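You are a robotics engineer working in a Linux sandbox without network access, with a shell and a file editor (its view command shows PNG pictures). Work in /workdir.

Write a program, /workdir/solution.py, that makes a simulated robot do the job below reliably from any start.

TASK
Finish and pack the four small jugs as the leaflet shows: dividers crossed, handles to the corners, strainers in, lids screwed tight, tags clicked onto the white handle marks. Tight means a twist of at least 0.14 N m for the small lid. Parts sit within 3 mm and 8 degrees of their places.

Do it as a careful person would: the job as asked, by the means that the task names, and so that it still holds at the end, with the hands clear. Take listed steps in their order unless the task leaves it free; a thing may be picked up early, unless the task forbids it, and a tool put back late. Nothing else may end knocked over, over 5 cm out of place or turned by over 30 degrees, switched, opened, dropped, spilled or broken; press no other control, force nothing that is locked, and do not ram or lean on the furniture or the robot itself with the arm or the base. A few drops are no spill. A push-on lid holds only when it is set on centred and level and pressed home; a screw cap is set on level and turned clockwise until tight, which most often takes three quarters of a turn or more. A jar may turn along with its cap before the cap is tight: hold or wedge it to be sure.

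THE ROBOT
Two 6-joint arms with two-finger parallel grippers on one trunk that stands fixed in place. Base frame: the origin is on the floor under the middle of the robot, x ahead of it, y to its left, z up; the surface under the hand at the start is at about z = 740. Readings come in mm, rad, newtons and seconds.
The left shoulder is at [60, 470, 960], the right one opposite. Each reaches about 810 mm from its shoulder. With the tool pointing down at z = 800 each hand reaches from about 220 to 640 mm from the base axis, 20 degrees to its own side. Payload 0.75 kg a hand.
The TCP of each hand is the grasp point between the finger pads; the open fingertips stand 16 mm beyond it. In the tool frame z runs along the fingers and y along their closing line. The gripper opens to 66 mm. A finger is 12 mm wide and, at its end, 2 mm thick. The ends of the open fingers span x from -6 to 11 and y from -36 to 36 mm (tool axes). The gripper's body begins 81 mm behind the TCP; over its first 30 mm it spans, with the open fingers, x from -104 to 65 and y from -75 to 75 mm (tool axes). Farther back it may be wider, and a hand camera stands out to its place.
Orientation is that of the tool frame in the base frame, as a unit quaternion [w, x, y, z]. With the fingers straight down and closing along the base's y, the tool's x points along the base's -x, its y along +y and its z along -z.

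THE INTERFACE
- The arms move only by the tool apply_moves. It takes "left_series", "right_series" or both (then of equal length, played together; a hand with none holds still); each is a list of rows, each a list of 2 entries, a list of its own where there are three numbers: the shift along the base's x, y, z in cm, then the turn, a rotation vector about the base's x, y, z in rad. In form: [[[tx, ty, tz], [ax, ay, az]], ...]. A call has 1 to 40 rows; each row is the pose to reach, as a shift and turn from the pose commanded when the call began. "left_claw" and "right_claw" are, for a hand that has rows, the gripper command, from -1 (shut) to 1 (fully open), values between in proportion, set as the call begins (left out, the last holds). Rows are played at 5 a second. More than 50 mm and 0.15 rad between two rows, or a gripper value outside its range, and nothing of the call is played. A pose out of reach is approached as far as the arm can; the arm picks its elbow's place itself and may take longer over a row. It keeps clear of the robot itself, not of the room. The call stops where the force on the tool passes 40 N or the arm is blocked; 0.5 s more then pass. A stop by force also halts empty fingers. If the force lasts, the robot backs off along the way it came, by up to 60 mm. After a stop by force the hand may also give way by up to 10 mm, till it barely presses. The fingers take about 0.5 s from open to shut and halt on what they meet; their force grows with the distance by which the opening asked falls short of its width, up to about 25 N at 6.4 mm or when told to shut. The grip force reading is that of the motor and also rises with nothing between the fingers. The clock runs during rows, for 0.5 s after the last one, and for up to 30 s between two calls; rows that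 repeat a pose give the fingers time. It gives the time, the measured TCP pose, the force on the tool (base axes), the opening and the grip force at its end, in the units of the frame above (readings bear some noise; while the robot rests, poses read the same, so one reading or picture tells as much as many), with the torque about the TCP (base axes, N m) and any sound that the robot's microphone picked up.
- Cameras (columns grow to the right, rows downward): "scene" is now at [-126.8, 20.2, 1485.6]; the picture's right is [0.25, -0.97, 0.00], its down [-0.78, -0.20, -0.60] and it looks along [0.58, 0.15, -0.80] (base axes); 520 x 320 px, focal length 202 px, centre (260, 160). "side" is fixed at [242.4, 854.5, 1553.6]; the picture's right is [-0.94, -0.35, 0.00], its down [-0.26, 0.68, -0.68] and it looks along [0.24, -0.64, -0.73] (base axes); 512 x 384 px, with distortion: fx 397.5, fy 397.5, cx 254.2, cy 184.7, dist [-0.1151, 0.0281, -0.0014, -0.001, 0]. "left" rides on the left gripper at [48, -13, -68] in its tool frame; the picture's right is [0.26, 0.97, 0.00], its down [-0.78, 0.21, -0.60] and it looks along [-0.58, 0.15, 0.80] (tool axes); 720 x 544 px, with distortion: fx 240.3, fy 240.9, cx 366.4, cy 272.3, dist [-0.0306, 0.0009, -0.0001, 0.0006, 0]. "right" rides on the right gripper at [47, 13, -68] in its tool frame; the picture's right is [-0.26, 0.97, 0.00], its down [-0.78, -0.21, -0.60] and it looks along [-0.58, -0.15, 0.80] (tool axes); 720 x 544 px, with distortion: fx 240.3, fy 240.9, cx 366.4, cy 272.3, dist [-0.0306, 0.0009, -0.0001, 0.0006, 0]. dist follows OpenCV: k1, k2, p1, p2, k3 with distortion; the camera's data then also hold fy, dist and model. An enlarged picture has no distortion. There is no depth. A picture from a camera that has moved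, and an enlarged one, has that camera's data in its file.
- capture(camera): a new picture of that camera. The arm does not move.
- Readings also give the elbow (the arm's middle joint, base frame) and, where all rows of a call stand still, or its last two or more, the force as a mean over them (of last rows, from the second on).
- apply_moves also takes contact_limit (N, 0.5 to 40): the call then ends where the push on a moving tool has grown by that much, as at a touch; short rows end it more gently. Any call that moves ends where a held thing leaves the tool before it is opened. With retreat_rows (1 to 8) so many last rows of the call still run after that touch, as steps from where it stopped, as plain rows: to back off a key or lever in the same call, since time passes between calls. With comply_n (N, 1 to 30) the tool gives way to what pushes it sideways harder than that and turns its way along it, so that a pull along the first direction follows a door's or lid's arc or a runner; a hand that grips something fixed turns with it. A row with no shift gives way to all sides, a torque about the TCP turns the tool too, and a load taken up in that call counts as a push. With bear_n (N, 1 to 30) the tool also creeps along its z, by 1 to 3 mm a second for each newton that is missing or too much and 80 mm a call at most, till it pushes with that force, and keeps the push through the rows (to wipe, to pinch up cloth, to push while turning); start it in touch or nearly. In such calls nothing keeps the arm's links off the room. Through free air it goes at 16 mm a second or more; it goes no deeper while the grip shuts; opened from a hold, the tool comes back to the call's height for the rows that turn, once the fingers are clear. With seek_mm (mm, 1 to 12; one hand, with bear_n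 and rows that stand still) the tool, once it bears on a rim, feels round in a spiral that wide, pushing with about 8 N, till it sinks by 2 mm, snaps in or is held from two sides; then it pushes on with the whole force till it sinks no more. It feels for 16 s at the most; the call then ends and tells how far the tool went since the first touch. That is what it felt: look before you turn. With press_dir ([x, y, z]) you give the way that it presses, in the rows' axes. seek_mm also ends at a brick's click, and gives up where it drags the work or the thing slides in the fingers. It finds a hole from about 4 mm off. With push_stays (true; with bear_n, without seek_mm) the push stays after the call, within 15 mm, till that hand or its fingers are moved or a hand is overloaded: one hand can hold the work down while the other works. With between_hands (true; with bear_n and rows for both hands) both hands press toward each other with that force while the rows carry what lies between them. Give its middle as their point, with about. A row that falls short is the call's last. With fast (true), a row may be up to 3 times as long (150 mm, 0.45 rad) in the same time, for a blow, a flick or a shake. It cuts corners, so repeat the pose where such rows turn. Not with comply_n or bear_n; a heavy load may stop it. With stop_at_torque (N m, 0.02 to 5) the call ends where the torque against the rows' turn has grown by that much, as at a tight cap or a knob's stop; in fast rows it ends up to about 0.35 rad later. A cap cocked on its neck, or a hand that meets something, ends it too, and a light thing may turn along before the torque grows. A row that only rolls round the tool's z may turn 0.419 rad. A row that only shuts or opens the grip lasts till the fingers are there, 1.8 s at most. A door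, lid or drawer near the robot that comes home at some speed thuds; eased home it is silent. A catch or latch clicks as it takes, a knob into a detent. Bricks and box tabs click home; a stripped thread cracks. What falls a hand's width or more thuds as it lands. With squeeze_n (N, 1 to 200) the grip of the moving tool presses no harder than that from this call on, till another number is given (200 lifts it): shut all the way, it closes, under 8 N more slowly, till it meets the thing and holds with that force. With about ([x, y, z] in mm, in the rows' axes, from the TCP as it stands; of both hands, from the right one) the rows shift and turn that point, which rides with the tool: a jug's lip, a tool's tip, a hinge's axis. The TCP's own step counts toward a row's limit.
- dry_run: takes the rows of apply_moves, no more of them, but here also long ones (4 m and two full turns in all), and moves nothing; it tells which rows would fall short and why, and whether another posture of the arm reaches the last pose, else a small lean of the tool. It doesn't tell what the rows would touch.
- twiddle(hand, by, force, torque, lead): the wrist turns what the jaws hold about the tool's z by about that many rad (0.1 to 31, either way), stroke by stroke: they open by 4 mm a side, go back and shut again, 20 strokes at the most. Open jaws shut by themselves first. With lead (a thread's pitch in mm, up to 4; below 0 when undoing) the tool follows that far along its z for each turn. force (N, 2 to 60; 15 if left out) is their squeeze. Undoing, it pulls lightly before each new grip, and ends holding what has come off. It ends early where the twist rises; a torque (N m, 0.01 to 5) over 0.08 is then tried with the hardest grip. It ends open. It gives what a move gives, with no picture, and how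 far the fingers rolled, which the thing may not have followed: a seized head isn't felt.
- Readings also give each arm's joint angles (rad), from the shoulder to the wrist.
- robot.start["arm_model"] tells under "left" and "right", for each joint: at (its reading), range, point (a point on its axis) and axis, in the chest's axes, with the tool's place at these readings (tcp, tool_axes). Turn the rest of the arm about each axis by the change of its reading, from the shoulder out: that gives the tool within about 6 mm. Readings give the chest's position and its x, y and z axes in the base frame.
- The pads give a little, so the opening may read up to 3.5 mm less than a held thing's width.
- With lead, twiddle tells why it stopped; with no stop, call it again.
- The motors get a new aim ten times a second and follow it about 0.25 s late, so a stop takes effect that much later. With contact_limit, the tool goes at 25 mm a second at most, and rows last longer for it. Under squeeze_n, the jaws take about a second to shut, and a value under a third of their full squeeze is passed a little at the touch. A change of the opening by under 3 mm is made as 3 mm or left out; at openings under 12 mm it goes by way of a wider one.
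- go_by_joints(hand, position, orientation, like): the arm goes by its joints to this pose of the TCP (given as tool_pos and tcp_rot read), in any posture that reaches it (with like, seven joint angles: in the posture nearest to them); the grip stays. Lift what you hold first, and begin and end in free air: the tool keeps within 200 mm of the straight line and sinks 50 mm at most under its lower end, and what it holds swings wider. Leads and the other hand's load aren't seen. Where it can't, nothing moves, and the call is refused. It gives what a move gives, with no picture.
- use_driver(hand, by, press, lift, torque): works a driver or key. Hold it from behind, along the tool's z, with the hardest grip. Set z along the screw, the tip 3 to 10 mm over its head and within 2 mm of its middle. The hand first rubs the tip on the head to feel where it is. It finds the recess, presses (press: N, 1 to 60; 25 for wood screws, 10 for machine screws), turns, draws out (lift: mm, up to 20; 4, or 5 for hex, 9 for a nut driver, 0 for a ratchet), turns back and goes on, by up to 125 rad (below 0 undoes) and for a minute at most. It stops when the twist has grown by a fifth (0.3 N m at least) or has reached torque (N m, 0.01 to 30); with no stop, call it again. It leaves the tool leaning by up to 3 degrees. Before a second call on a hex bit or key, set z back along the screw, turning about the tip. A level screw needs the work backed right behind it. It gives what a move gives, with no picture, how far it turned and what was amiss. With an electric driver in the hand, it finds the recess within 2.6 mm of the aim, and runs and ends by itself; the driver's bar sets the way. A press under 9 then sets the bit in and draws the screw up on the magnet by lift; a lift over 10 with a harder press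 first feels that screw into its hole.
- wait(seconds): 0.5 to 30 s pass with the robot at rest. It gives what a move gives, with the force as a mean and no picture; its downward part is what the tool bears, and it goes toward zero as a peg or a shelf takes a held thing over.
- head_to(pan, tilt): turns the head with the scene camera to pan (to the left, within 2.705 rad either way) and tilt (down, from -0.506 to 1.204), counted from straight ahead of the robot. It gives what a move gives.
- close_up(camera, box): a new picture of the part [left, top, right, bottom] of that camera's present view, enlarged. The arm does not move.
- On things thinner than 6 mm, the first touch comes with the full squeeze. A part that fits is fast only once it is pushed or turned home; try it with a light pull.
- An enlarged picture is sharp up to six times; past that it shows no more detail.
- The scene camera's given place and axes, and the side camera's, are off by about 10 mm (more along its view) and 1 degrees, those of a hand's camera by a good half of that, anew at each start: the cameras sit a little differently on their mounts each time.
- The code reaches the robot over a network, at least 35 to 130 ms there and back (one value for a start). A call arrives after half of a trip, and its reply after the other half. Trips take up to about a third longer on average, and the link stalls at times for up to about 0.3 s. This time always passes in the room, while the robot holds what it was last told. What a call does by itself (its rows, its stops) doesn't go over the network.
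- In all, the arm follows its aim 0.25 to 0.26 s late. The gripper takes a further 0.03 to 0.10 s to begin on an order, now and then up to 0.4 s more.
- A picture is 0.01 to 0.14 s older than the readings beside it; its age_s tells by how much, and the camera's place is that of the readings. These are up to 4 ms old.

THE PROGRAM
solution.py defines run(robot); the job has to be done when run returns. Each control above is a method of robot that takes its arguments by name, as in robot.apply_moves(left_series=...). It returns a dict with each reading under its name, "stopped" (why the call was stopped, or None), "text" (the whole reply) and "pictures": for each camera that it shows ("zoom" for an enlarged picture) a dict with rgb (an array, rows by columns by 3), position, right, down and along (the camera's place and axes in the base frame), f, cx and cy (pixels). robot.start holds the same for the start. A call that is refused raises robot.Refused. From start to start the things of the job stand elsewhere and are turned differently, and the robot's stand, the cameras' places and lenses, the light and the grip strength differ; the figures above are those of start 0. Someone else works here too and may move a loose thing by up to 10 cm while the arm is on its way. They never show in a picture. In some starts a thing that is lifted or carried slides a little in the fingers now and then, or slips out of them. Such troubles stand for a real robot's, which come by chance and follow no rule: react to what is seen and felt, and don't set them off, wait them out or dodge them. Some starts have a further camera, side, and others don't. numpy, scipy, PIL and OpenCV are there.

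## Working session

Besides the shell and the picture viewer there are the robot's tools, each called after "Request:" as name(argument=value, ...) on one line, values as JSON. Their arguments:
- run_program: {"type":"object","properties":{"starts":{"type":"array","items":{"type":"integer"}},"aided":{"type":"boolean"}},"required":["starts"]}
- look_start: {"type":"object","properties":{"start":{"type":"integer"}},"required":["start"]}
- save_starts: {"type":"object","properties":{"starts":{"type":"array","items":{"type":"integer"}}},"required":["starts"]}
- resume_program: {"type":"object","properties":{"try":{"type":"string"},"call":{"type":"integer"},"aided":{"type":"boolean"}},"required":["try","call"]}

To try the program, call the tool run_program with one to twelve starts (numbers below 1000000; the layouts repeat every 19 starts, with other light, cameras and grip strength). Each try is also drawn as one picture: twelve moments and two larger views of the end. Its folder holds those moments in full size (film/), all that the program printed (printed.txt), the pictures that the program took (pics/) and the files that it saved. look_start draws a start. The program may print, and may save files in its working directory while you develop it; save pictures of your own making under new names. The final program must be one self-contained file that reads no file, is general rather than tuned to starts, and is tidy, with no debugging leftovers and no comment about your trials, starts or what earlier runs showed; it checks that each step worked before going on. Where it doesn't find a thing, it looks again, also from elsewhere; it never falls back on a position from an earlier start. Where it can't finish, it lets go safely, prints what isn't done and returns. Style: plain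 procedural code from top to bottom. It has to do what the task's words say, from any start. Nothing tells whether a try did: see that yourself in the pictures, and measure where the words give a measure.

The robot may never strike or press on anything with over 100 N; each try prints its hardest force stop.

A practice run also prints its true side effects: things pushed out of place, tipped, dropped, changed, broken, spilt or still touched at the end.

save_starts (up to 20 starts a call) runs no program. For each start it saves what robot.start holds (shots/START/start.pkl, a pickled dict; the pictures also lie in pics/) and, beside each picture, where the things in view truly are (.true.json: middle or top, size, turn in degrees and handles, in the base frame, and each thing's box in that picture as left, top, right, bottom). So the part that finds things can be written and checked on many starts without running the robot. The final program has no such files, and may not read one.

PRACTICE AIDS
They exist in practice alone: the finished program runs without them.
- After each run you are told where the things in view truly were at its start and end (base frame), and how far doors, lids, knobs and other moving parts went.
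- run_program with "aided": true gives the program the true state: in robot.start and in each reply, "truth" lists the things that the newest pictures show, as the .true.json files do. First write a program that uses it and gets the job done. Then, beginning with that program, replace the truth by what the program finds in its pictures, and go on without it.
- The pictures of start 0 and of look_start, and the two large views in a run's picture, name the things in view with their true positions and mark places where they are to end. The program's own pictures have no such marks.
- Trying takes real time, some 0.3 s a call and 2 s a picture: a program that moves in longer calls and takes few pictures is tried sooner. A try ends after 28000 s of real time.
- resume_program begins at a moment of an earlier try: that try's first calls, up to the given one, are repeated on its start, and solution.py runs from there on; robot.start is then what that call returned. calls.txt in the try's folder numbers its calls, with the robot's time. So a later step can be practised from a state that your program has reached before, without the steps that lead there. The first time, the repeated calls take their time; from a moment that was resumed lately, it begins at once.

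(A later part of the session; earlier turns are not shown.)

```bash
cd /workdir && cat src/20_camera.py src/30_edges.py src/45_find.py src/50_calibrate.py
```

```text
# ---------------------------------------------------------------- pictures

def given_pose(picture):
    """The camera's pose as the robot tells it: x to the right, y down, z along the view."""
    pose = shift(*picture["position"])
    axes = np.c_[picture["right"], picture["down"], picture["along"]]
    pose[:3, :3] = Rotation.from_matrix(axes).as_matrix()
    return pose


def project(view, points, pose=None):
    """Pixels of points in the base frame; nan for those behind or far beside the camera."""
    seen = carry(inverse(view["pose"] if pose is None else pose), points)
    flat = seen[..., :2] / np.maximum(seen[..., 2:], 1e-6)
    square = np.minimum((flat ** 2).sum(-1, keepdims=True), 10.0)
    k1, k2, p1, p2, _ = view["dist"]
    bent = (flat * (1 + k1 * square + k2 * square ** 2 + 2 * flat @ [[p2], [p1]]) + square * [p2, p1])
    return np.where(square < 6, bent * view["focus"] + view["centre"], np.nan)


def sight(view, pixels):
    """Directions of pixels in the camera's own axes."""
    flat = (np.asarray(pixels, float).reshape(-1, 2) - view["centre"]) / view["focus"]
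    flat = cv2.undistortPoints(flat[:, None], np.eye(3), view["dist"])[:, 0]
    return unit(np.c_[flat, np.ones(len(flat))])


def at_height(view, pixels, z):
    """The points at a height that the pixels show."""
    rays = sight(view, pixels) @ view["pose"][:3, :3].T
    eye = view["pose"][:3, 3]
    return eye + rays * (z - eye[2]) / np.minimum(rays[:, 2:], -1e-3)


def lens_of(picture):
    return {"focus": np.array([picture["f"], picture.get("fy", picture["f"])]),
            "centre": np.array([picture["cx"], picture["cy"]]) - 0.5,
            "dist": np.array(picture.get("dist", np.zeros(5)), float),
            "size": np.array(picture["rgb"].shape[1::-1])}


def view_of(camera, picture):
    """A picture with the true pose of its camera."""
    view = dict(lens_of(picture), camera=camera, rgb=picture["rgb"])
    view["tools"] = {hand: tool(hand) for hand in HANDS}
    view["gaps"] = {hand: gap(hand) for hand in HANDS}
    if camera in HANDS:
        arm = world[camera]
        view["joints"] = joints_for(camera, arm["given offset"] @ given_pose(picture) @ inverse(arm["given mount"]))
        view["tools"][camera] = chain(camera, view["joints"] + arm["zero"])[2]
        view["pose"] = view["tools"][camera] @ arm["mount"]
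    else:
        view["pose"] = given_pose(picture) @ world.get("head error", np.eye(4))
    view["given"] = given_pose(picture)  # DBG
    keep(view)  # DBG
    return view


def look(camera, points=None):
    """A new view; given points, it is enlarged as far as they all stay in it."""
    if points is not None:
        lens = world[camera]["lens"]
        pixels = np.clip(np.nan_to_num(project(lens, points, tool(camera) @ world[camera]["mount"])), 0, lens["size"])
        half = lens["size"] / 2 * max(0.25, (np.ptp(pixels, axis=0) / lens["size"]).max())
        if half[0] < 0.4 * lens["size"][0]:
            middle = np.clip((pixels.min(0) + pixels.max(0)) / 2, half, lens["size"] - half)
            corners = [int(value) for value in np.r_[middle - half, middle + half]]
            return view_of(camera, world["robot"].close_up(camera=camera, box=corners)["pictures"]["zoom"])
    return view_of(camera, world["robot"].capture(camera=camera)["pictures"][camera])


# ---------------------------------------------------------------- calibration of the arms

def spots(view):
    """Distinct spots of a hand camera's picture, away from the dark fingers."""
    dark = (cv2.blur(view["rgb"], (5, 5)).max(2) < 60).astype(np.uint8)
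    dark = cv2.dilate(cv2.morphologyEx(dark, cv2.MORPH_OPEN, np.ones((7, 7))), np.ones((13, 13)))
    grey = cv2.cvtColor(view["rgb"], cv2.COLOR_RGB2GRAY)
    finder = cv2.SIFT_create(1200, contrastThreshold=0.015, enable_precise_upscale=True)
    points, marks = finder.detectAndCompute(grey, 1 - dark)
    return (sight(view, [point.pt for point in points]), np.array([point.size for point in points]),
            np.sqrt(marks / marks.sum(1, keepdims=True)))


def matched_rays(views):
    """Pairs of rays that show the same spot in two views, with the views' numbers and a weight."""
    found = [spots(view) for view in views]
    pairs = []
    for (i, (rays_a, size_a, marks_a)), (j, (rays_b, size_b, marks_b)) in itertools.combinations(enumerate(found), 2):
        unlike = 1 - marks_a @ marks_b.T
        best, two = unlike.argmin(1), np.partition(unlike, 1, axis=1)
        good = two[:, 0] < 0.6 * two[:, 1]
        if views[i]["camera"] == views[j]["camera"]:
            good &= np.linalg.norm(rays_a - rays_b[best], axis=1) > 0.015
        if good.sum() < 12:
            continue
        a, b = rays_a[good], rays_b[best[good]]
        agree = cv2.findEssentialMat(a[:, :2] / a[:, 2:], b[:, :2] / b[:, 2:], np.eye(3), cv2.RANSAC, 0.99, 0.005)[1]
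        if agree is not None and agree.sum() >= 12:
            size = np.maximum(size_a[good], size_b[best[good]])
            pairs.append((i, j, *(x[agree[:, 0] > 0] for x in (a, b, 1 / np.maximum(1, size / 5)))))
    return pairs


def adjust_arms(views, known):
    """Finds each joint's zero and each hand camera's mount, so that matched rays meet.

    known: for each hand, the information matrix of its mount.
    """
    pairs = matched_rays(views)
    spread = np.r_[np.tile([1.5, 1.5, 1.5, 3, 1.5, 2, 6, 6, 6, 0.6, 0.6, 0.6], 2), np.full(6 * len(views), 0.06)]
    prior, errors = np.diag(spread ** -2.0), np.zeros(len(spread))
    prior[6:12, 6:12] += known["left"]
    prior[18:24, 18:24] += known["right"]
    for blur in np.maximum(0.08 * 0.7 ** np.arange(22), 0.0025):
        poses, slopes = [], []
        for k, view in enumerate(views):
            hand = view["camera"]
            own, jitter = 12 * HANDS.index(hand), 24 + 6 * k
            joints = view["joints"] + np.radians(errors[own:own + 6] + errors[jitter:jitter + 6])
            held = chain(hand, joints)[2]
            pose = held @ twist(errors[own + 6:own + 12]) @ world[hand]["mount"]
            slope = np.zeros((6, len(errors)))
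            slope[:, own:own + 6] = slope[:, jitter:jitter + 6] = np.radians(jacobian(hand, joints, pose[:3, 3]))
            slope[:3, own + 6:own + 9] = held[:3, :3]
            slope[:3, own + 9:own + 12] = np.radians(np.cross(held[:3, :3].T, pose[:3, 3] - held[:3, 3]).T)
            slope[3:, own + 9:own + 12] = np.radians(held[:3, :3])
            poses.append(pose)
            slopes.append(slope)
        normal, pull, fitting = prior.copy(), prior @ errors, 0
        for i, j, a, b, trust in pairs:
            a, b = a @ poses[i][:3, :3].T, b @ poses[j][:3, :3].T
            base = poses[j][:3, 3] - poses[i][:3, 3]
            across, by_a, by_b = np.cross(a, b), np.cross(base, a), np.cross(b, base)
            scale = np.sqrt((by_a ** 2 + by_b ** 2).sum(1)) / trust
            miss = across @ base / scale
            across -= np.outer(across @ base, base) / (base @ base)
            slope = np.c_[-across, np.cross(a, by_b), across, np.cross(b, by_a)] / scale[:, None]
            weight = 0.3 / (blur * (1 + (miss / blur) ** 2)) ** 2
            both = np.r_[slopes[i], slopes[j]]
            normal += both.T @ (slope.T * weight @ slope) @ both
            pull += both.T @ (slope.T @ (weight * miss))
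            fitting += np.sum(np.abs(miss) < blur)
        errors -= np.linalg.solve(normal, pull)
    trace("arms", fitting, sum(len(p[2]) for p in pairs), errors[:24], errors[24:].std())  # DBG
    world["cov"] = np.linalg.inv(normal)[:24, :24]  # DBG
    return errors[:24].reshape(2, 12), fitting


# ---------------------------------------------------------------- fitting outlines to pictures

# For each kind of edge, the ways in which the colour inside may differ from that outside.
BRIGHTER, YELLOWER, GREYER = (0.58, 0.58, 0.58), (0.15, 0.65, -0.75), (-0.75, 0.45, 0.48)
DARKER, REDDER, BLUER = (-0.58, -0.58, -0.58), (0.8, -0.45, -0.4), (-0.1, -0.6, 0.8)
EDGE_KINDS = {"dark": (DARKER, DARKER), "bright": (BRIGHTER, BRIGHTER), "card": (YELLOWER, YELLOWER),
              "card top": (BRIGHTER, YELLOWER), "grey": (GREYER, GREYER), "grey top": (BRIGHTER, GREYER),
              "pink": ((0.8, 0.4, 0.45), BLUER), "red": (REDDER, REDDER), "any": (BRIGHTER, DARKER),
              "yellow": ((0.5, 0.35, -0.8), YELLOWER)}


def edge(points, along, outward, kind):
    """Rows of an outline: point, direction, the way out of the thing, and the two colour steps."""
    points = np.atleast_2d(points)
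    return np.column_stack([np.broadcast_to(part, points.shape)
                            for part in (points, along, outward, *EDGE_KINDS[kind])])


def segment(start, end, outward, kind, spacing):
    start, end = np.array(start, float), np.array(end, float)
    count = max(1, int(round(np.linalg.norm(end - start) / spacing)))
    return edge(start + np.outer((np.arange(count) + 0.5) / count, end - start), unit(end - start), outward, kind)


def polygon(corners, kind, spacing, outward=1):
    """The edges of a level face whose corners go round anticlockwise."""
    corners = np.array(corners, float)
    return np.concatenate([segment(a, b, outward * unit(np.cross(b - a, UP)), kind, spacing)
                           for a, b in zip(corners, np.roll(corners, -1, 0))])


def rectangle(x, y, z):
    return [(x[0], y[0], z), (x[1], y[0], z), (x[1], y[1], z), (x[0], y[1], z)]


def radial(degrees):
    angles = np.radians(np.atleast_1d(degrees))
    return np.column_stack([np.cos(angles), np.sin(angles), 0 * angles])


def circle(radius, z, degrees, kind, outward=(1, 0)):
    """Points of a level circle; outward is given as its radial and upward part."""
    out = radial(degrees)
    return edge(radius * out + z * UP, np.cross(UP, out), outward[0] * out + outward[1] * UP, kind)


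def flanks(profile, eye, kind, spacing):
    """The two side outlines of a turned shape, given as (z, radius) pairs."""
    profile = np.array(profile, float)
    z = np.arange(profile[0, 0] + spacing / 2, profile[-1, 0], spacing)
    radius = np.interp(z, *profile.T)
    slope = (np.interp(z + 1, *profile.T) - np.interp(z - 1, *profile.T)) / 2
    cosine = (radius + slope * (eye[2] - z)) / max(np.hypot(*eye[:2]), 1e-3)
    shown = np.abs(cosine) < 0.97
    z, radius, slope = z[shown, None], radius[shown, None], slope[shown, None]
    rows = []
    for side in (1, -1):
        out = radial(np.degrees(np.arctan2(eye[1], eye[0]) + side * np.arccos(cosine[shown])))
        points, normal = radius * out + z * UP, out - slope * UP
        rows.append(edge(points, unit(np.cross(normal, points - eye)), normal, kind))
    return np.concatenate(rows)


def moved(pose, rows):
    return np.column_stack([carry(pose, rows[:, :3]), rows[:, 3:6] @ pose[:3, :3].T,
                            rows[:, 6:9] @ pose[:3, :3].T, rows[:, 9:]])


def hull(points):
    """A convex solid: its planes, and the corners of its faces."""
    skin = ConvexHull(np.array(points, float))
    return np.unique(skin.equations.round(4), axis=0), skin.points[skin.simplices]


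def dotted(solids, spacing):
    """Points all over the surfaces of solids."""
    faces = np.concatenate([solid[1] for solid in solids])
    dots = [faces.reshape(-1, 3)]
    for face in faces:
        count = int(1.5 * np.linalg.norm(face - np.roll(face, 1, 0), axis=1).max() / spacing) + 1
        a, b = np.array(np.triu_indices(count + 1)) / count
        dots.append(np.c_[a, b - a, 1 - b] @ face)
    dots = np.concatenate(dots)
    return dots[np.unique((dots / spacing).round() @ (1, 1e3, 1e6), return_index=True)[1]]


def box(low, high):
    return hull(list(itertools.product(*zip(low, high))))


def turned(*profile, angles=range(0, 360, 20)):
    """A convex solid with a profile of (z, radius) pairs."""
    return hull(np.concatenate([radius * radial(angles) + z * UP for z, radius in profile]))


def blocked(solids, pose, eye, points, grown):
    """Which lines of sight meet one of the solids, these being grown by so many mm."""
    eye, way = carry(inverse(pose), eye), (points - eye) @ pose[:3, :3]
    end = 1 - 0.5 / np.linalg.norm(way, axis=1)
    hit = np.zeros(len(points), bool)
    for planes, _ in solids:
        closing = way @ planes[:, :3].T + 1e-9
        crossing = (grown - planes[:, :3] @ eye - planes[:, 3]) / closing
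        enter = np.where(closing < 0, crossing, 0).max(1)
        hit |= enter < np.minimum(np.where(closing > 0, crossing, 1).min(1), end)
    return hit


def pose_in(view, thing):
    """Where a thing was when the picture was taken; a held thing rides with its hand."""
    for hand in HANDS:
        if world[hand]["held"] is thing:
            return view["tools"][hand] @ thing["grasp"]
    return thing["pose"]


def in_sight(view, thing, pose, points):
    """Which points of a thing are in the picture, and hidden neither by things nor by the fingers."""
    eye = view["pose"][:3, 3]
    pixels = project(view, points)
    shown = ((pixels > 4) & (pixels < view["size"] - 5)).all(1)
    if thing["kind"] == "fingers":
        return shown
    for other in world["things"]:
        if other is not thing:
            shown &= ~blocked(SOLIDS[other["kind"]], pose_in(view, other), eye, points, -0.3)
    for hand in HANDS:
        for solids, place in hand_solids(view["tools"][hand], view["gaps"][hand], hand != view["camera"]):
            shown &= ~blocked(solids, place, eye, points, 0.5)
    return shown & ~blocked(SOLIDS[thing["kind"]], pose, eye, points, -0.8)


def drawn(view, thing, pose):
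    """The part of a thing's outline that shows in a view, in the thing's own frame."""
    eye = carry(inverse(pose), view["pose"][:3, 3])
    rows = finger_outline(view["gaps"][view["camera"]]) if thing["kind"] == "fingers" else OUTLINES[thing["kind"]](eye)
    return rows[in_sight(view, thing, pose, carry(pose, rows[:, :3]))]


def in_picture(view, rows):
    """Pixels of an outline, and the directions in the picture that lead out of the thing."""
    pixels = project(view, rows[:, :3])
    along = unit(project(view, rows[:, :3] + 0.2 * rows[:, 3:6]) - pixels)
    across = along[:, ::-1] * [1, -1]
    outward = project(view, rows[:, :3] + 0.2 * rows[:, 6:9]) - pixels
    return pixels, across * np.where((across * outward).sum(1, keepdims=True) < 0, -1, 1)


def colour_slopes(view, blur):
    """How the colours change to the right and downward, relative to the brightness around."""
    if ("slopes", blur) not in view:
        rgb = view["rgb"].astype(np.float32)
        level = cv2.GaussianBlur(rgb.mean(2), (0, 0), 6 + 2 * blur)[..., None] + 40
        rgb = cv2.GaussianBlur(rgb, (0, 0), blur)
        view["slopes", blur] = [cv2.Sobel(rgb, -1, dx, 1 - dx) * ((0.6 + blur) / 4) / level for dx in (1, 0)]
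    return view["slopes", blur]


def slopes_at(view, pixels, blur):
    where = np.nan_to_num(pixels, nan=-9).astype(np.float32)
    return [cv2.remap(slope, where, None, cv2.INTER_LINEAR) for slope in colour_slopes(view, blur)]


def edge_strength(view, pixels, across, rows, blur):
    """For pixels (outline point, trial, 2), the size of a colour step of the right kind and direction."""
    right, down = slopes_at(view, pixels, blur)
    x, y = across[..., :1].astype(np.float32), across[..., 1:].astype(np.float32)
    step, sideways = -(right * x + down * y), right * y - down * x
    size = np.sqrt((step ** 2).sum(-1))
    kind = (step @ rows[:, 9:].reshape(-1, 2, 3).transpose(0, 2, 1).astype(np.float32)).max(-1)
    straight = size ** 2 / (size ** 2 + (sideways ** 2).sum(-1) + 1e-5)
    return size, np.clip(5 * (kind / (size + 1e-4) - 0.1), 0, 1) * straight ** 2


def nearest_edges(view, rows, reach):
    """For each outline point, how far out (pixels) the best fitting edge lies, and how sure that is."""
    pixels, across = in_picture(view, rows)
    offsets = np.arange(-np.ceil(reach) - 1, np.ceil(reach) + 1.1, 0.5)
    size, fitting = edge_strength(view, pixels[:, None] + offsets[:, None] * across[:, None], across[:, None], rows, 0.8)
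    peak = (size[:, 2:-2] >= size[:, 1:-3]) & (size[:, 2:-2] > size[:, 3:-1])
    sure = (fitting * np.clip((size - 0.02) / (size + 0.05), 0, 1))[:, 2:-2] * peak
    best = (sure * np.exp(-(offsets[2:-2] / reach) ** 2)).argmax(1)
    each = np.arange(len(rows))
    before, at, after = (size[each, best + k] for k in (0, 2, 4))
    finer = np.clip(0.5 * (before - after) / np.minimum(before - 2 * at + after, -1e-6), -0.5, 0.5)
    return pixels, across, offsets[best + 2] + finer, sure[each, best]


def fit(views, thing, spread, reach=4.0):
    """Fits a thing's pose to the edges in the views.

    spread: how unsure its shift (mm) and turn (degrees) are; reach: how far to look for edges (mm).
    Gives the nudge, its information matrix and the share of the outline that was found.
    """
    prior = np.diag(np.array(spread, float) ** -2)
    nudge = np.zeros(6)
    for share in (1, 1, 0.7, 0.5, 0.35, 0.25, 0.2, 0.2):
        matches = []
        for view in views:
            pose = nudged(pose_in(view, thing), nudge)
            rows = drawn(view, thing, pose)
            if len(rows) > 3:
                scale = view["focus"][0] / np.median(np.linalg.norm(carry(pose, rows[:, :3]) - view["pose"][:3, 3], axis=1))
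                near = max(reach * share * scale, 1.5, 0.6 * scale)
                pixels, across, offset, sure = nearest_edges(view, moved(pose, rows), near)
                steps = [project(view, carry(nudged(pose, 0.1 * one), rows[:, :3])) for one in np.eye(6)]
                slope = np.nan_to_num(np.column_stack([((step - pixels) * across).sum(1) / 0.1 for step in steps]))
                matches.append(np.column_stack([slope, offset, sure, np.full((len(rows), 2), (near, max(0.5, 0.25 * scale)))]))
        if not matches:
            return np.zeros(6), 0 * prior, 0.0
        slope, (offset, sure, near, noise) = np.concatenate(matches)[:, :6], np.concatenate(matches)[:, 6:].T
        change = np.zeros(6)
        for narrowing in (1, 0.6, 0.4, 0.4):
            weight = 0.3 * sure / noise ** 2 / (1 + ((offset - slope @ change) / (narrowing * near)) ** 2) ** 2
            information = slope.T * weight @ slope
            change = np.linalg.solve(information + prior, slope.T @ (weight * offset) - prior @ nudge)
        nudge += change
    found = (sure > 0.15) & (np.abs(offset - slope @ change) < 0.7 * near)
    trace("fit", thing["kind"], [v.get("n") for v in views], nudge, "sd", np.sqrt(np.diag(np.linalg.inv(information + prior))), "found %d/%d" % (found.sum(), len(found)))  # DBG
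    return nudge, information, found.sum() / max(len(found), 15)


def scores(view, thing, pose, shifts, blur):
    """How well the outline fits when the pose is shifted by each of the shifts."""
    rows = moved(pose, drawn(view, thing, pose))
    if len(rows) < 8:
        return np.zeros(len(shifts))
    rows = rows[::len(rows) // 100 + 1]
    across = in_picture(view, rows)[1]
    size, fitting = edge_strength(view, project(view, rows[:, None, :3] + shifts), across[:, None], rows, blur)
    return (fitting * size / (size + 0.12)).sum(0) / max(len(rows), 20)


def search(views, thing, reach, yaws=(0,), step=1.5):
    """The nudge within reach (mm) and the given turns that fits a thing's outline best, and its score."""
    grid = np.arange(-np.ceil(reach / step), np.ceil(reach / step) + 1) * step
    shifts = np.array([(x, y, 0) for x in grid for y in grid if np.hypot(x, y) <= reach + step / 2])
    best = (np.zeros(6), -1.0)
    for yaw in yaws:
        total = 0
        for view in views:
            pose = pose_in(view, thing) @ turn("z", yaw)
            scale = view["focus"][0] / np.linalg.norm(pose[:3, 3] - view["pose"][:3, 3])
            total = total + scores(view, thing, pose, shifts, max(0.8, round(0.4 * step * scale)))
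        total = total / len(views) * (1 - 0.1 * (shifts ** 2).sum(1) / reach ** 2)
        if total.max() > best[1]:
            best = (np.r_[shifts[total.argmax()], 0, 0, yaw], total.max())
    trace("search", thing["kind"], best[0], float(best[1]))  # DBG
    return best


# ---------------------------------------------------------------- finding things

def top_outline(kind):
    """The level edges at the top of a thing."""
    rows = OUTLINES[kind](1000 * UP)
    rows = rows[(np.abs(rows[:, 2] - TOPS[kind][0]) < 6) & (np.abs(rows[:, 5]) < 0.3)]
    return rows[::len(rows) // 90 + 1]


def edge_maps(view, colours, grid, blur):
    """Over a level grid, how well the picture shows an edge of each pair of colours that faces each of 16 ways."""
    pixels = project(view, grid)
    right, down = slopes_at(view, pixels, blur)
    by_x, by_y = (np.nan_to_num(np.gradient(pixels, axis=axis)).astype(np.float32) for axis in (0, 1))
    both = np.einsum("ijk,ijk->ij", right, right) + np.einsum("ijk,ijk->ij", down, down) + 1e-5
    maps = np.zeros((len(colours), 16, *both.shape), np.float32)
    for way, (x, y, _) in enumerate(radial(np.arange(8) * 22.5).astype(np.float32)):
        along = unit(x * by_y - y * by_x)
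        step = right * along[..., 1:] - down * along[..., :1]
        size = np.sqrt(np.einsum("ijk,ijk->ij", step, step))
        strength = (size ** 2 / both) ** 2 * size / (size + 0.12)
        for k, pair in enumerate(colours.astype(np.float32)):
            first, second = step @ pair[:3] / (size + 1e-4), step @ pair[3:] / (size + 1e-4)
            maps[k, way] = strength * np.clip(5 * np.maximum(first, second) - 0.5, 0, 1)
            maps[k, way + 8] = strength * np.clip(-5 * np.minimum(first, second) - 0.5, 0, 1)
    return maps


def candidates(views, kind, z, low, high, yaws, step=2.0):
    """Poses of a kind with its origin at a height, inside an area, best first with their scores."""
    rows = top_outline(kind)
    border = int(np.linalg.norm(rows[:, :2], axis=1).max() / step) + 2
    xs, ys = (np.arange(a - border * step, b + border * step, step) for a, b in zip(low, high))
    grid = np.stack(np.meshgrid(xs, ys, [z + TOPS[kind][0]], indexing="ij"), -1)[:, :, 0]
    colours, which = np.unique(rows[:, 9:], axis=0, return_inverse=True)
    total, weight = 0.0, np.full(grid.shape[:2], 0.3, np.float32)
    for view in views:
        coarse = grid[::3, ::3].reshape(-1, 3)
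        shown = in_sight(view, {"kind": kind}, shift(z=-999), coarse).reshape(grid[::3, ::3].shape[:2])
        shown = cv2.resize(shown.astype(np.float32), None, fx=3, fy=3)[:len(xs), :len(ys)]
        if shown.mean() > 0.08:
            away = np.linalg.norm(grid - view["pose"][:3, 3], axis=-1)
            trust = shown * np.minimum(1, (view["focus"][0] / away) ** 2).astype(np.float32)
            blur = max(0.8, round(0.4 * step * view["focus"][0] / away[shown > 0].min()))
            total = total + trust * edge_maps(view, colours, grid, blur)
            weight += trust
    if np.ndim(total) == 0:
        return []
    total /= weight
    best = np.zeros((2, len(xs) - 2 * border, len(ys) - 2 * border), np.float32)
    for yaw in yaws:
        placed = moved(turn("z", yaw), rows)
        across = np.cross(placed[:, 3:6], UP)
        across *= np.sign((across * placed[:, 6:9]).sum(1, keepdims=True))
        ways = np.round(np.degrees(np.arctan2(across[:, 1], across[:, 0])) / 22.5).astype(int) % 16
        score = np.zeros_like(best[0])
        for colour, way, (i, j) in zip(which.ravel(), ways, np.round(placed[:, :2] / step).astype(int) + border):
            score += total[colour, way, i:i + score.shape[0], j:j + score.shape[1]]
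        best[1][score > best[0]] = yaw
        best[0] = np.maximum(best[0], score)
    found = []
    for _ in range(8):
        i, j = np.unravel_index(best[0].argmax(), best[0].shape)
        found.append((standing(xs[i + border], ys[j + border], z, best[1, i, j]), best[0, i, j] / len(rows)))
        cv2.circle(best[0], (int(j), int(i)), int(min(border, 40 / step)), 0, -1)
    return found


# ---------------------------------------------------------------- calibration

# Places of the tool (x, y, z, yaw, lean, toward) from which the hand cameras see the table from many sides.
SURVEY = {"left": ((380, 40, 1015, -32, 18, -139), (372, 0, 1000, -26, 25, -98), (420, 200, 1000, 40, 20, 0),
                   (550, 165, 985, 14, 12, -22), (540, 227, 992, -93, 19, 53), (384, 208, 1047, -81, 28, 8),
                   (460, 450, 1000, -22, 24, -90), (524, 495, 1000, -33, 23, -53), (420, 540, 1060, 5, 5, 0)),
          "right": ((331, -132, 944, 41, 6, -22), (411, -73, 941, 79, 11, 13), (506, -135, 922, 8, 29, 121),
                    (521, -153, 905, 72, 17, -38), (510, -284, 1012, 61, 27, 55), (390, -172, 1028, -2, 18, -43))}
REST = {"left": pointing((260, 520, 1080), 0), "right": pointing((250, -440, 1020), 0)}


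def adjust_mount(hand, views):
    """Sets a hand camera's mount so that the fingers are where its pictures show them."""
    fingers, arm = {"kind": "fingers", "pose": np.eye(4)}, world[hand]
    for reach, step in ((18, 1.5), (1.5, 0.5)):
        own = [dict(view, pose=arm["mount"]) for view in views]
        grid = np.arange(-reach, reach + 0.1, step)
        shifts = np.array(list(itertools.product(grid, grid, grid)))
        total = sum(scores(view, fingers, np.eye(4), shifts, 1.6 * step) for view in own)
        arm["mount"] = shift(*-shifts[total.argmax()]) @ arm["mount"]
    nudge, information, found = fit([dict(view, pose=arm["mount"]) for view in views], fingers, (3, 3, 3, 0.5, 0.5, 0.5), 1.5)
    if found < 0.4:
        raise Trouble("the %s camera does not show its fingers" % hand)
    arm["mount"] = inverse(twist(nudge)) @ arm["mount"]
    return information / len(views)


def calibrate():
    """Measures how the joints' readings and the hand cameras' mounts are off."""
    views, known = [], {}
    for hand in HANDS:
        follow(hand, arc(hand, tool(hand), REST[hand]))
    for hand in HANDS:
        for k, place in enumerate(SURVEY[hand]):
            follow(hand, arc(hand, tool(hand), pointing(place[:3], *place[3:])), claw=-0.1 if k % 3 == 1 else 1.0)
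            views.append(look(hand))
        follow(hand, arc(hand, tool(hand), REST[hand]), claw=1.0)
        known[hand] = adjust_mount(hand, [view for view in views if view["camera"] == hand])
    errors, fitting = adjust_arms(views, known)
    if fitting < 200:
        raise Trouble("the hand cameras show too little to measure the arms")
    for hand, error in zip(HANDS, errors):
        world[hand]["zero"] = np.radians(error[:6])
        world[hand]["mount"] = twist(error[6:]) @ world[hand]["mount"]
        trace("mount", hand, between(world[hand]["given mount"], world[hand]["mount"]))  # DBG
    for view in views:
        hand = view["camera"]
        view["tools"][hand] = chain(hand, view["joints"] + world[hand]["zero"])[2]
        view["pose"] = view["tools"][hand] @ world[hand]["mount"]
    return views
```

```bash
cd /workdir && cat dev/full.py dev/common.py mk.py lt.sh lg2.sh sv.py
```

```text
import traceback as _tb
def report():
    """true state, where the aid gives it"""
    T=_log.get('truth')
    if T: trace('TRUTH',*[(t['name'][-5:],t['centre'],t['yaw'],t['tilt']) for t in (T if isinstance(T,list) else T['things'])])
def run(robot):
    d=begin(robot); to_do=steps(); first=world.get('step',_FIRST if d else 0)
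    if d and 'step' not in world and first>=9:
        name_cells()
    for j in things('jug'):
        if 'cell' in j: j['cell']=min(CELLS,key=lambda c:np.abs(c-j['cell']).sum())
    try:
        for k,(name,*step) in enumerate(to_do):
            if k<first or k in _SKIP: continue
            if k>=_LAST: break
            trace('STEP',k,name,'real %d'%(_time.time()-_log['t0']),'cpu %d'%_time.process_time())
            attempt(*step); world['step']=k+1; checkpoint('s%02d'%(k+1))
        print('done',int(world['reply']['t']))
    except (Trouble,robot.Refused) as t:
        print('STOPPED at',k,name,t); trace('STOPPED',_tb.format_exc())
    except Exception:
        print('CRASH at',k,name,_tb.format_exc()[-600:]); trace('CRASH',_tb.format_exc()); return
    leave(); trace('END','real %d'%(_time.time()-_log['t0']),'cpu %d'%_time.process_time())
import os as _os
_FIRST,_LAST,_SKIP=13,99,()
def packed():
    c=things('carton')[0]
    return [min(things('jug'),key=lambda j:np.linalg.norm((j['pose']-c['pose']@cell)[:3,3])) for cell in CELLS]
def tr(name,near):
    if 'truth' not in _log: return None
    T=[t for t in _log['truth'] if t['name']==name] if isinstance(_log['truth'],list) else [t for t in _log['truth']['things'] if t['name']==name]
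    if not T: return None
    t=min(T,key=lambda t:np.linalg.norm(np.array(t['centre'][:2])-near[:2])); return [t[k] for k in t if k not in ('name','box','size')]
def said():
    return [l for l in world['reply']['text'].split('\n') if not l.startswith(("t:", "left", "right", "chest", "head"))] or ''
def name_cells():
    for j,cell in zip(packed(),CELLS): j['cell']=cell
#!/usr/bin/env python
"""mk.py main.py [checkpoint.pkl] : dev build;  mk.py final : final build"""
import sys,glob,base64,pickle,re
src=''.join(open(f).read() for f in sorted(glob.glob('src/*.py')))
if sys.argv[1]=='final':
    out=''.join(l for l in src.splitlines(True) if not l.rstrip().endswith('# DBG'))
else:
    out=src+open('dev/dbg.py').read()+open('dev/common.py').read()
    extra=[a for a in sys.argv[2:] if '=' in a]; sys.argv=[a for a in sys.argv if '=' not in a]
    if len(sys.argv)>2:
        b=open(sys.argv[2],'rb').read(); out+='_RESUME=%r\n'%base64.b64encode(b).decode(); print('resume at call',pickle.loads(b)['call'])
    out+=open(sys.argv[1]).read()+''.join(e+'\n' for e in extra)
compile(out,'solution.py','exec'); open('solution.py','w').write(out); print(len(out.splitlines()),'lines')
#!/bin/bash
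./lg2.sh $1 "${2:-.}" 'fit|search|servo|route|play|view|match|hold|found' ${3:-130} | awk '/TURN/{printf "%d:%s/%d ", $3,$5,$7; next}{print}'
#!/bin/bash
sed -n "/${2:-.}/,${5:-\$}p" runs/$1/log.txt | grep -v -E "^[0-9.]+ (${3:-fit|search|servo|route}) " | sed 's/  */ /g; s/\[ /[/g; s/ \]/]/g; s/np.float64//g' | sed -E 's/ lag \[[^]]*\]//; s/play left //; s/\{\} at //' | cut -c1-${4:-230}
# sv.py run n n n ... : views with outlines -> /tmp/m.png
exec(open('/workdir/dev/off.py').read()); exec(open('/workdir/dev/shape.py').read())
_log['off']=True
run=sys.argv[1]; ims=[]; sc=float(os.environ.get('SC',.6)); raw=os.environ.get('RAW')
for n in sys.argv[2:]:
    v=loadv('runs/'+run,int(n)); im=v['rgb'].copy() if raw else show(v); cv2.putText(im,n,(5,25),0,.8,(255,255,0),2); ims.append(im)
tile(ims,int(os.environ.get('C',3)),sc=sc)
```

```bash
cd /workdir && cat dev/dbg.py dev/e15.py; ls runs | tail -12; ./lg2.sh 036_start0 . 'fit|search|route|view' 220 | tail -50
```

```text
import pickle as _pickle, time as _time
_log = {"n": 0, "f": None, "t0": _time.time()}
def _fmt(a):
    if isinstance(a, np.ndarray): return np.array2string(a, precision=2, suppress_small=True, max_line_width=250).replace("\n", "")
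    if isinstance(a, float): return "%.2f" % a
    return str(a)
def trace(*a):
    if _log.get("off"):
        if _log["off"] == "print": print(*map(_fmt, a))
        return
    if _log["f"] is None: _log["f"] = open("log.txt", "w")
    r = world["reply"]
    if a[0] == "play":
        h = a[1]; _log["calls"] = _log.get("calls", 0) + 1
        extra = [l for l in r["text"].split("\n") if not l.startswith(("t:", "left", "right", "chest", "head"))]
        a = a + ("at", tool(h)[:3, 3], "lag", between(world[h]["aim"], read_pose(h)), "F", r[h + "_ft_force"], "M", r[h + "_moment"], "gap", gap(h), r[h + "_gripper_force"], extra or "")
    _log["f"].write("%.1f " % r.get("t", -1) + " ".join(map(_fmt, a)) + "\n"); _log["f"].flush()
def keep(view):
    if _log.get("off"): return
    _log["n"] += 1; view["n"] = _log["n"]
    st = {k: world[k] for k in world if k not in ("robot", "reply", "cov")}
    _pickle.dump({"view": dict(view, rgb=cv2.imencode(".png", view["rgb"])[1]), "world": st, "reply": {k: v for k, v in world["reply"].items() if k not in ("pictures", "arm_model")}}, open("v%03d.pkl" % _log["n"], "wb"))
    trace("view", _log["n"], view["camera"])
import faulthandler as _fh
_LIMIT = 6000
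def _watch():
    if _log.get("off"): return
    if _time.time() - _log["t0"] > _LIMIT: raise SystemExit("watchdog: total time")
    _fh.dump_traceback_later(240, exit=True)
class _Counted:
    """counts calls, keeps truth"""
    def __init__(s, robot): s._r = robot; s.start = robot.start; s.Refused = robot.Refused
    def __getattr__(s, name):
        f = getattr(s._r, name)
        def call(**kw):
            _watch(); r = f(**kw); _log["call"] = _log.get("call", 0) + 1
            if r.get("truth"): _log["truth"] = r["truth"]
            _log["last"] = r
            return r
        return call
def checkpoint(name):
    if _log.get("off"): return
    st = {k: world[k] for k in world if k not in ("robot", "reply", "cov")}
    _pickle.dump({"world": st, "call": _log.get("call", 0), "n": _log["n"], "reply": {k: v for k, v in world["reply"].items() if k not in ("pictures", "arm_model")}}, open("cp_%s.pkl" % name, "wb"))
    trace("checkpoint", name, "call", _log.get("call", 0))
def begin(robot):
    """dev entry: set up afresh or from an embedded checkpoint"""
    _watch(); robot = _Counted(robot)
    if _RESUME is None:
        set_up(robot); return None
    import base64
    d = _pickle.loads(base64.b64decode(_RESUME)); world.clear(); world.update(d["world"]); world.update(robot=robot, reply=d["reply"])
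    _log["call"] = d["call"]; _log["n"] = d["n"]
    return d
_RESUME = None
def run(robot):
    begin(robot); h='left'; name_cells()
    jug=packed()[2]
    def show(t,see=True):
        q=read_joints(h); W=np.r_[force(h)/1000,world['reply']['left_moment']]
        out=t,force(h),between(jug['pose']@TAG_PLACE,tag['pose']).round(1),'gap',gap(h),said(),'lag',np.degrees(q-joints_for(h,world[h]['aim'])).round(2),'tau',(jacobian(h,q,read_pose(h)[:3,3]).T@W).round(2)
        if see: look(h,bounds(tag,tag['pose'],10)); out+=(tr('small jug',jug['pose'][:3,3]),tr('clip tag',tag['pose'][:3,3]))
        print(*out)
    tag,_=fetch('tag',lambda:[jug['pose']@TAG_PLACE@shift(z=12)],20)
    checkpoint('tagheld')
    print('left',hang(h,tag,jug,TAG_PLACE)); show('hung')
    checkpoint('hung')
    P=holding(h,jug['pose']@TAG_PLACE)
    for n in (3,6,10,14,18,22,26,30):
        bear(h,shift(z=tool(h)[2,3]-P[2,3])@P,-n*UP); s=said(); show(n)
        if 'click' in str(s): break
    bear(h,tool(h),0*UP); show('eased')
    let_go(h,35,50); show('end')
027_start0
028_start0
029_start0
030_start0
031_start0
032_start0
033_start0
034_start0
035_start0
036_start0
037_start0
038_start0
663.3 2 [396.54 99.26 951.9] F [7.0, -8.7, 1.1] M [0.17, 0.07, 0.02] gap 18.20 25.20 
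663.3 hold tag pose [394.99 98.81 947.44] 44.53 tilt 0.50 found 0.81
663.3 match jug [428.83 139.68 746.79] 43.96 0.10 by [0.2 -0.02 0.23 -0.09 -0.04 -0.18] found 0.75 0.74
665.4 3 [393.55 103.4 942.66] F [7.0, -9.8, 0.2] M [0.16, 0.04, 0.01] gap 18.20 24.70 
665.4 servo miss [0.43 -0.08 2.73 -0.2 -0.28 0.29] asked [0.16 -0.66 2.32 -0.27 -1.38 0.5] got [0.17 -0.41 2.42 -0.36 -1.47 0.8] way [1. -1. 1. -1. -1. 1.]
666.3 2 [392.9 104.14 941.56] F [7.8, -10.5, -0.4] M [0.17, 0.13, -0.01] gap 18.20 24.90 
666.3 servo miss [-0.12 0.3 0.22 -0.18 -0.22 -0.03] asked [-0.03 -0.4 0.86 0.08 -0.62 -0.39] got [-0.01 -0.1 0.38 0.01 -0.18 -0.29] way [-0.58 -1. 1. 1. -1. -1.]
667.4 2 [391.67 106.3 936.38] F [4.4, -5.4, -1.2] M [0.04, -0.01, 0.03] gap 18.20 25.00 
667.4 servo miss [0.96 -1.6 -0.82 0.23 0.17 0.06] asked [-0.02 -0.14 1.4 0.14 -1.58 -0.45] got [0. -0.8 2.36 0.17 -2.16 -0.5] way [-0.85 -1. 1. 1. -1. -1.]
668.7 4 [392.62 104.52 933.71] F [-0.7, 0.7, 4.5] M [0.01, 0.12, 0.0] gap 18.20 24.90 
668.7 servo miss [-0.09 0.34 -3.32 0.7 0.49 -0.31] asked [-0.03 0.72 0. 0.04 -0.61 -0.19] got [-0.02 0.18 0.2 -0.01 -0.85 -0.58] way [-0.96 1. 1. 1. -1. -1.]
669.7 2 [392.28 104.09 933.67] F [-4.3, 5.0, 9.4] M [-0.09, 0.0, -0.02] gap 18.20 25.00 
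669.7 servo miss [0.22 0.68 -5.95 0.47 0.58 0.36] asked [-0. 0.72 0. 0.06 -0.07 0.31] got [-0.15 0.02 -0. 0.23 0. 0.48] way [-1. 1. 1. 1. -1. 1.]
670.5 1 [391.99 104.37 933.83] F [-1.0, 0.7, 5.2] M [0.06, 0.09, 0.04] gap 18.20 25.10 
670.5 LEFT 10.27 [-1.16 0.25 10.41 -0.28 -0.46 -0.39]
672.0 4 [395.85 101.29 953.14] F [-7.0, 8.5, -1.3] M [-0.11, -0.18, -0.06] gap 18.20 25.50 
672.0 hold tag pose [394.13 100.89 948.67] 43.76 tilt 0.83 found 0.82
672.0 match jug [428.04 139.66 746.98] 42.88 0.11 by [-0.8 -0.02 0.18 -0.1 -0.05 -1.08] found 0.75 0.74
673.9 2 [393.7 103.4 941.31] F [7.6, -9.6, 0.4] M [0.19, 0.06, 0.04] gap 18.20 24.40 
673.9 servo miss [-1.16 0.49 4.36 -0.48 -0.56 -0.19] asked [0.16 -1.08 3.15 -0.67 -2.55 0.62] got [0.3 -0.07 2.29 -0.84 -1.98 0.71] way [1. -1. 1. -1. -1. 1.]
674.9 2 [391.46 106.26 941.99] F [7.4, -9.6, -0.8] M [0.11, 0.18, 0.07] gap 18.20 25.50 
674.9 servo miss [-0.93 -0.15 -0.34 0.11 -0.01 0.21] asked [-0.16 -1.38 2.27 0.19 -1.5 -0.33] got [-0.03 -1.4 2.22 0.13 -1.58 0.01] way [-1. -1. 1. 1. -1. -1.]
675.8 2 [390.23 107.26 941.37] F [7.7, -9.9, -0.3] M [0.08, 0.14, 0.04] gap 18.20 24.70 
675.8 servo miss [0.37 -0.93 0.4 -0.03 -0.11 0.18] asked [-0.1 -0.1 0.21 0.06 -0.06 -0.26] got [-0.04 -0.24 0.52 -0.01 -0.18 -0.03] way [-1. -1. 1. 1. -1. -1.]
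676.9 2 [389.78 106.38 935.95] F [6.9, -9.0, 0.4] M [0.08, 0.18, 0.0] gap 18.20 24.70 
676.9 servo miss [0.85 -0.49 -0.58 0.46 0.44 -0.13] asked [-0.09 0. 1.1 0.14 -1.71 -0.61] got [-0.17 -0.13 1.3 0.24 -1.72 -0.97] way [-1. -1. 1. 1. -1. -1.]
678.2 4 [389.63 106.18 932.03] F [-4.0, 5.4, 3.5] M [0.09, 0.02, 0.03] gap 18.20 25.10 
678.2 servo miss [1.06 -0.33 -2.07 0.33 0.28 -0.21] asked [0.07 0.73 0. -0.04 -0.39 0.18] got [-0.01 0.34 0.19 -0.04 -0.3 -0.14] way [1. 1. 1. -0.41 -1. -1.]
679.1 2 [389.62 103.87 931.18] F [-5.0, 4.7, 8.0] M [0.2, 0.09, 0.01] gap 18.40 25.00 
679.1 servo miss [1.07 2.05 -5.15 0.58 0.29 0.26] asked [0.08 0.71 0. 0. -0.41 0.22] got [-0.11 0.2 -0.19 -0.13 -0.29 0.34] way [1. 1. -1. -1. -1. 1.]
680.1 2 [390.34 102.73 928.13] F [-1.4, 0.9, 7.1] M [0.2, 0.1, 0.02] gap 18.60 24.90 
681.1 2 [390.67 104.46 922.77] F [-0.4, 0.1, 8.6] M [-0.05, 0.0, -0.04] gap 18.60 24.30 
681.1 servo miss [0.11 1.22 1.37 -0.17 -0. 0.26] asked [0.16 0.31 0.31 0.22 0.13 -0.23] got [0.02 0.63 0.03 0.33 0.2 -0.12] way [1. 1. 1. 1. 1. -1.]
682.0 2 [390.99 105.77 921.55] F [1.8, -4.9, 12.0] M [0.28, 0.14, -0.02] gap 18.60 24.70 ['heard: snap']
682.0 servo miss [-0.3 0.01 -1.87 0.15 0.3 0.3] asked [0.14 0. 0.61 -0.07 -0.6 -0.25] got [0.1 -0.43 0.96 0.1 -0.98 -0.09] way [1. -1. 1. -1. -1. -1.]
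683.0 2 [392.04 106.77 921.3] F [-0.3, -0.5, 10.6] M [0.08, -0.14, -0.06] gap 18.60 24.70 
683.0 servo miss [-1.34 -0.97 -1.61 0.17 0.25 0.09] asked [0.08 0. 0. -0.26 0.04 -0.09] got [0.19 0.02 0. -0.06 -0.01 -0.] way [1. -1. 0.99 -1. 0.92 -1.]
683.0 LEFT -2.38 [0.39 1.98 -2.39 -0.17 -0.25 -0.09]
683.0 checkpoint hung call 508
684.3 3 [391.43 104.89 921.09] F [-5.6, 6.3, 17.7] M [0.06, -0.2, -0.04] gap 18.60 25.10 
685.3 2 [390.96 104.91 920.84] F [-3.1, 2.0, 20.3] M [0.17, -0.11, -0.02] gap 18.60 25.00 
686.4 2 [390.83 104.37 920.86] F [-4.3, 2.3, 24.0] M [-0.02, -0.22, -0.05] gap 18.60 25.00 
687.4 2 [390.45 104.62 918.41] F [-2.6, 3.6, 24.9] M [-0.11, -0.27, -0.02] gap 18.60 25.00 
688.6 3 [390.4 105.06 916.39] F [-1.4, -0.3, 29.0] M [-0.09, -0.24, -0.1] gap 18.60 25.10 
689.9 3 [389.08 103.91 911.09] F [0.5, -4.5, 32.2] M [-0.03, -0.18, -0.04] gap 19.10 25.80 
691.1 3 [388.35 104.82 898.76] F [3.4, -2.7, 29.1] M [-0.42, -0.5, -0.02] gap 16.60 25.40 
692.5 4 [388.44 106.17 883.8] F [6.4, -6.3, 30.7] M [-0.13, -0.45, 0.12] gap 13.80 25.20 
694.3 6 [389.19 105.84 883.75] F [0.5, -1.4, 11.3] M [-0.23, -0.21, 0.0] gap 13.60 25.10 
696.0 4 {'left_claw': (0.06060606060606055)} at [386.8 109. 874.32] F [0.2, 0.1, 1.1] M [-0.08, -0.16, -0.01] gap 34.50 0.00 
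698.1 8 [385.41 110.78 905.38] F [1.0, -2.4, -4.5] M [-0.05, -0.17, -0.07] gap 34.50 0.10 
```

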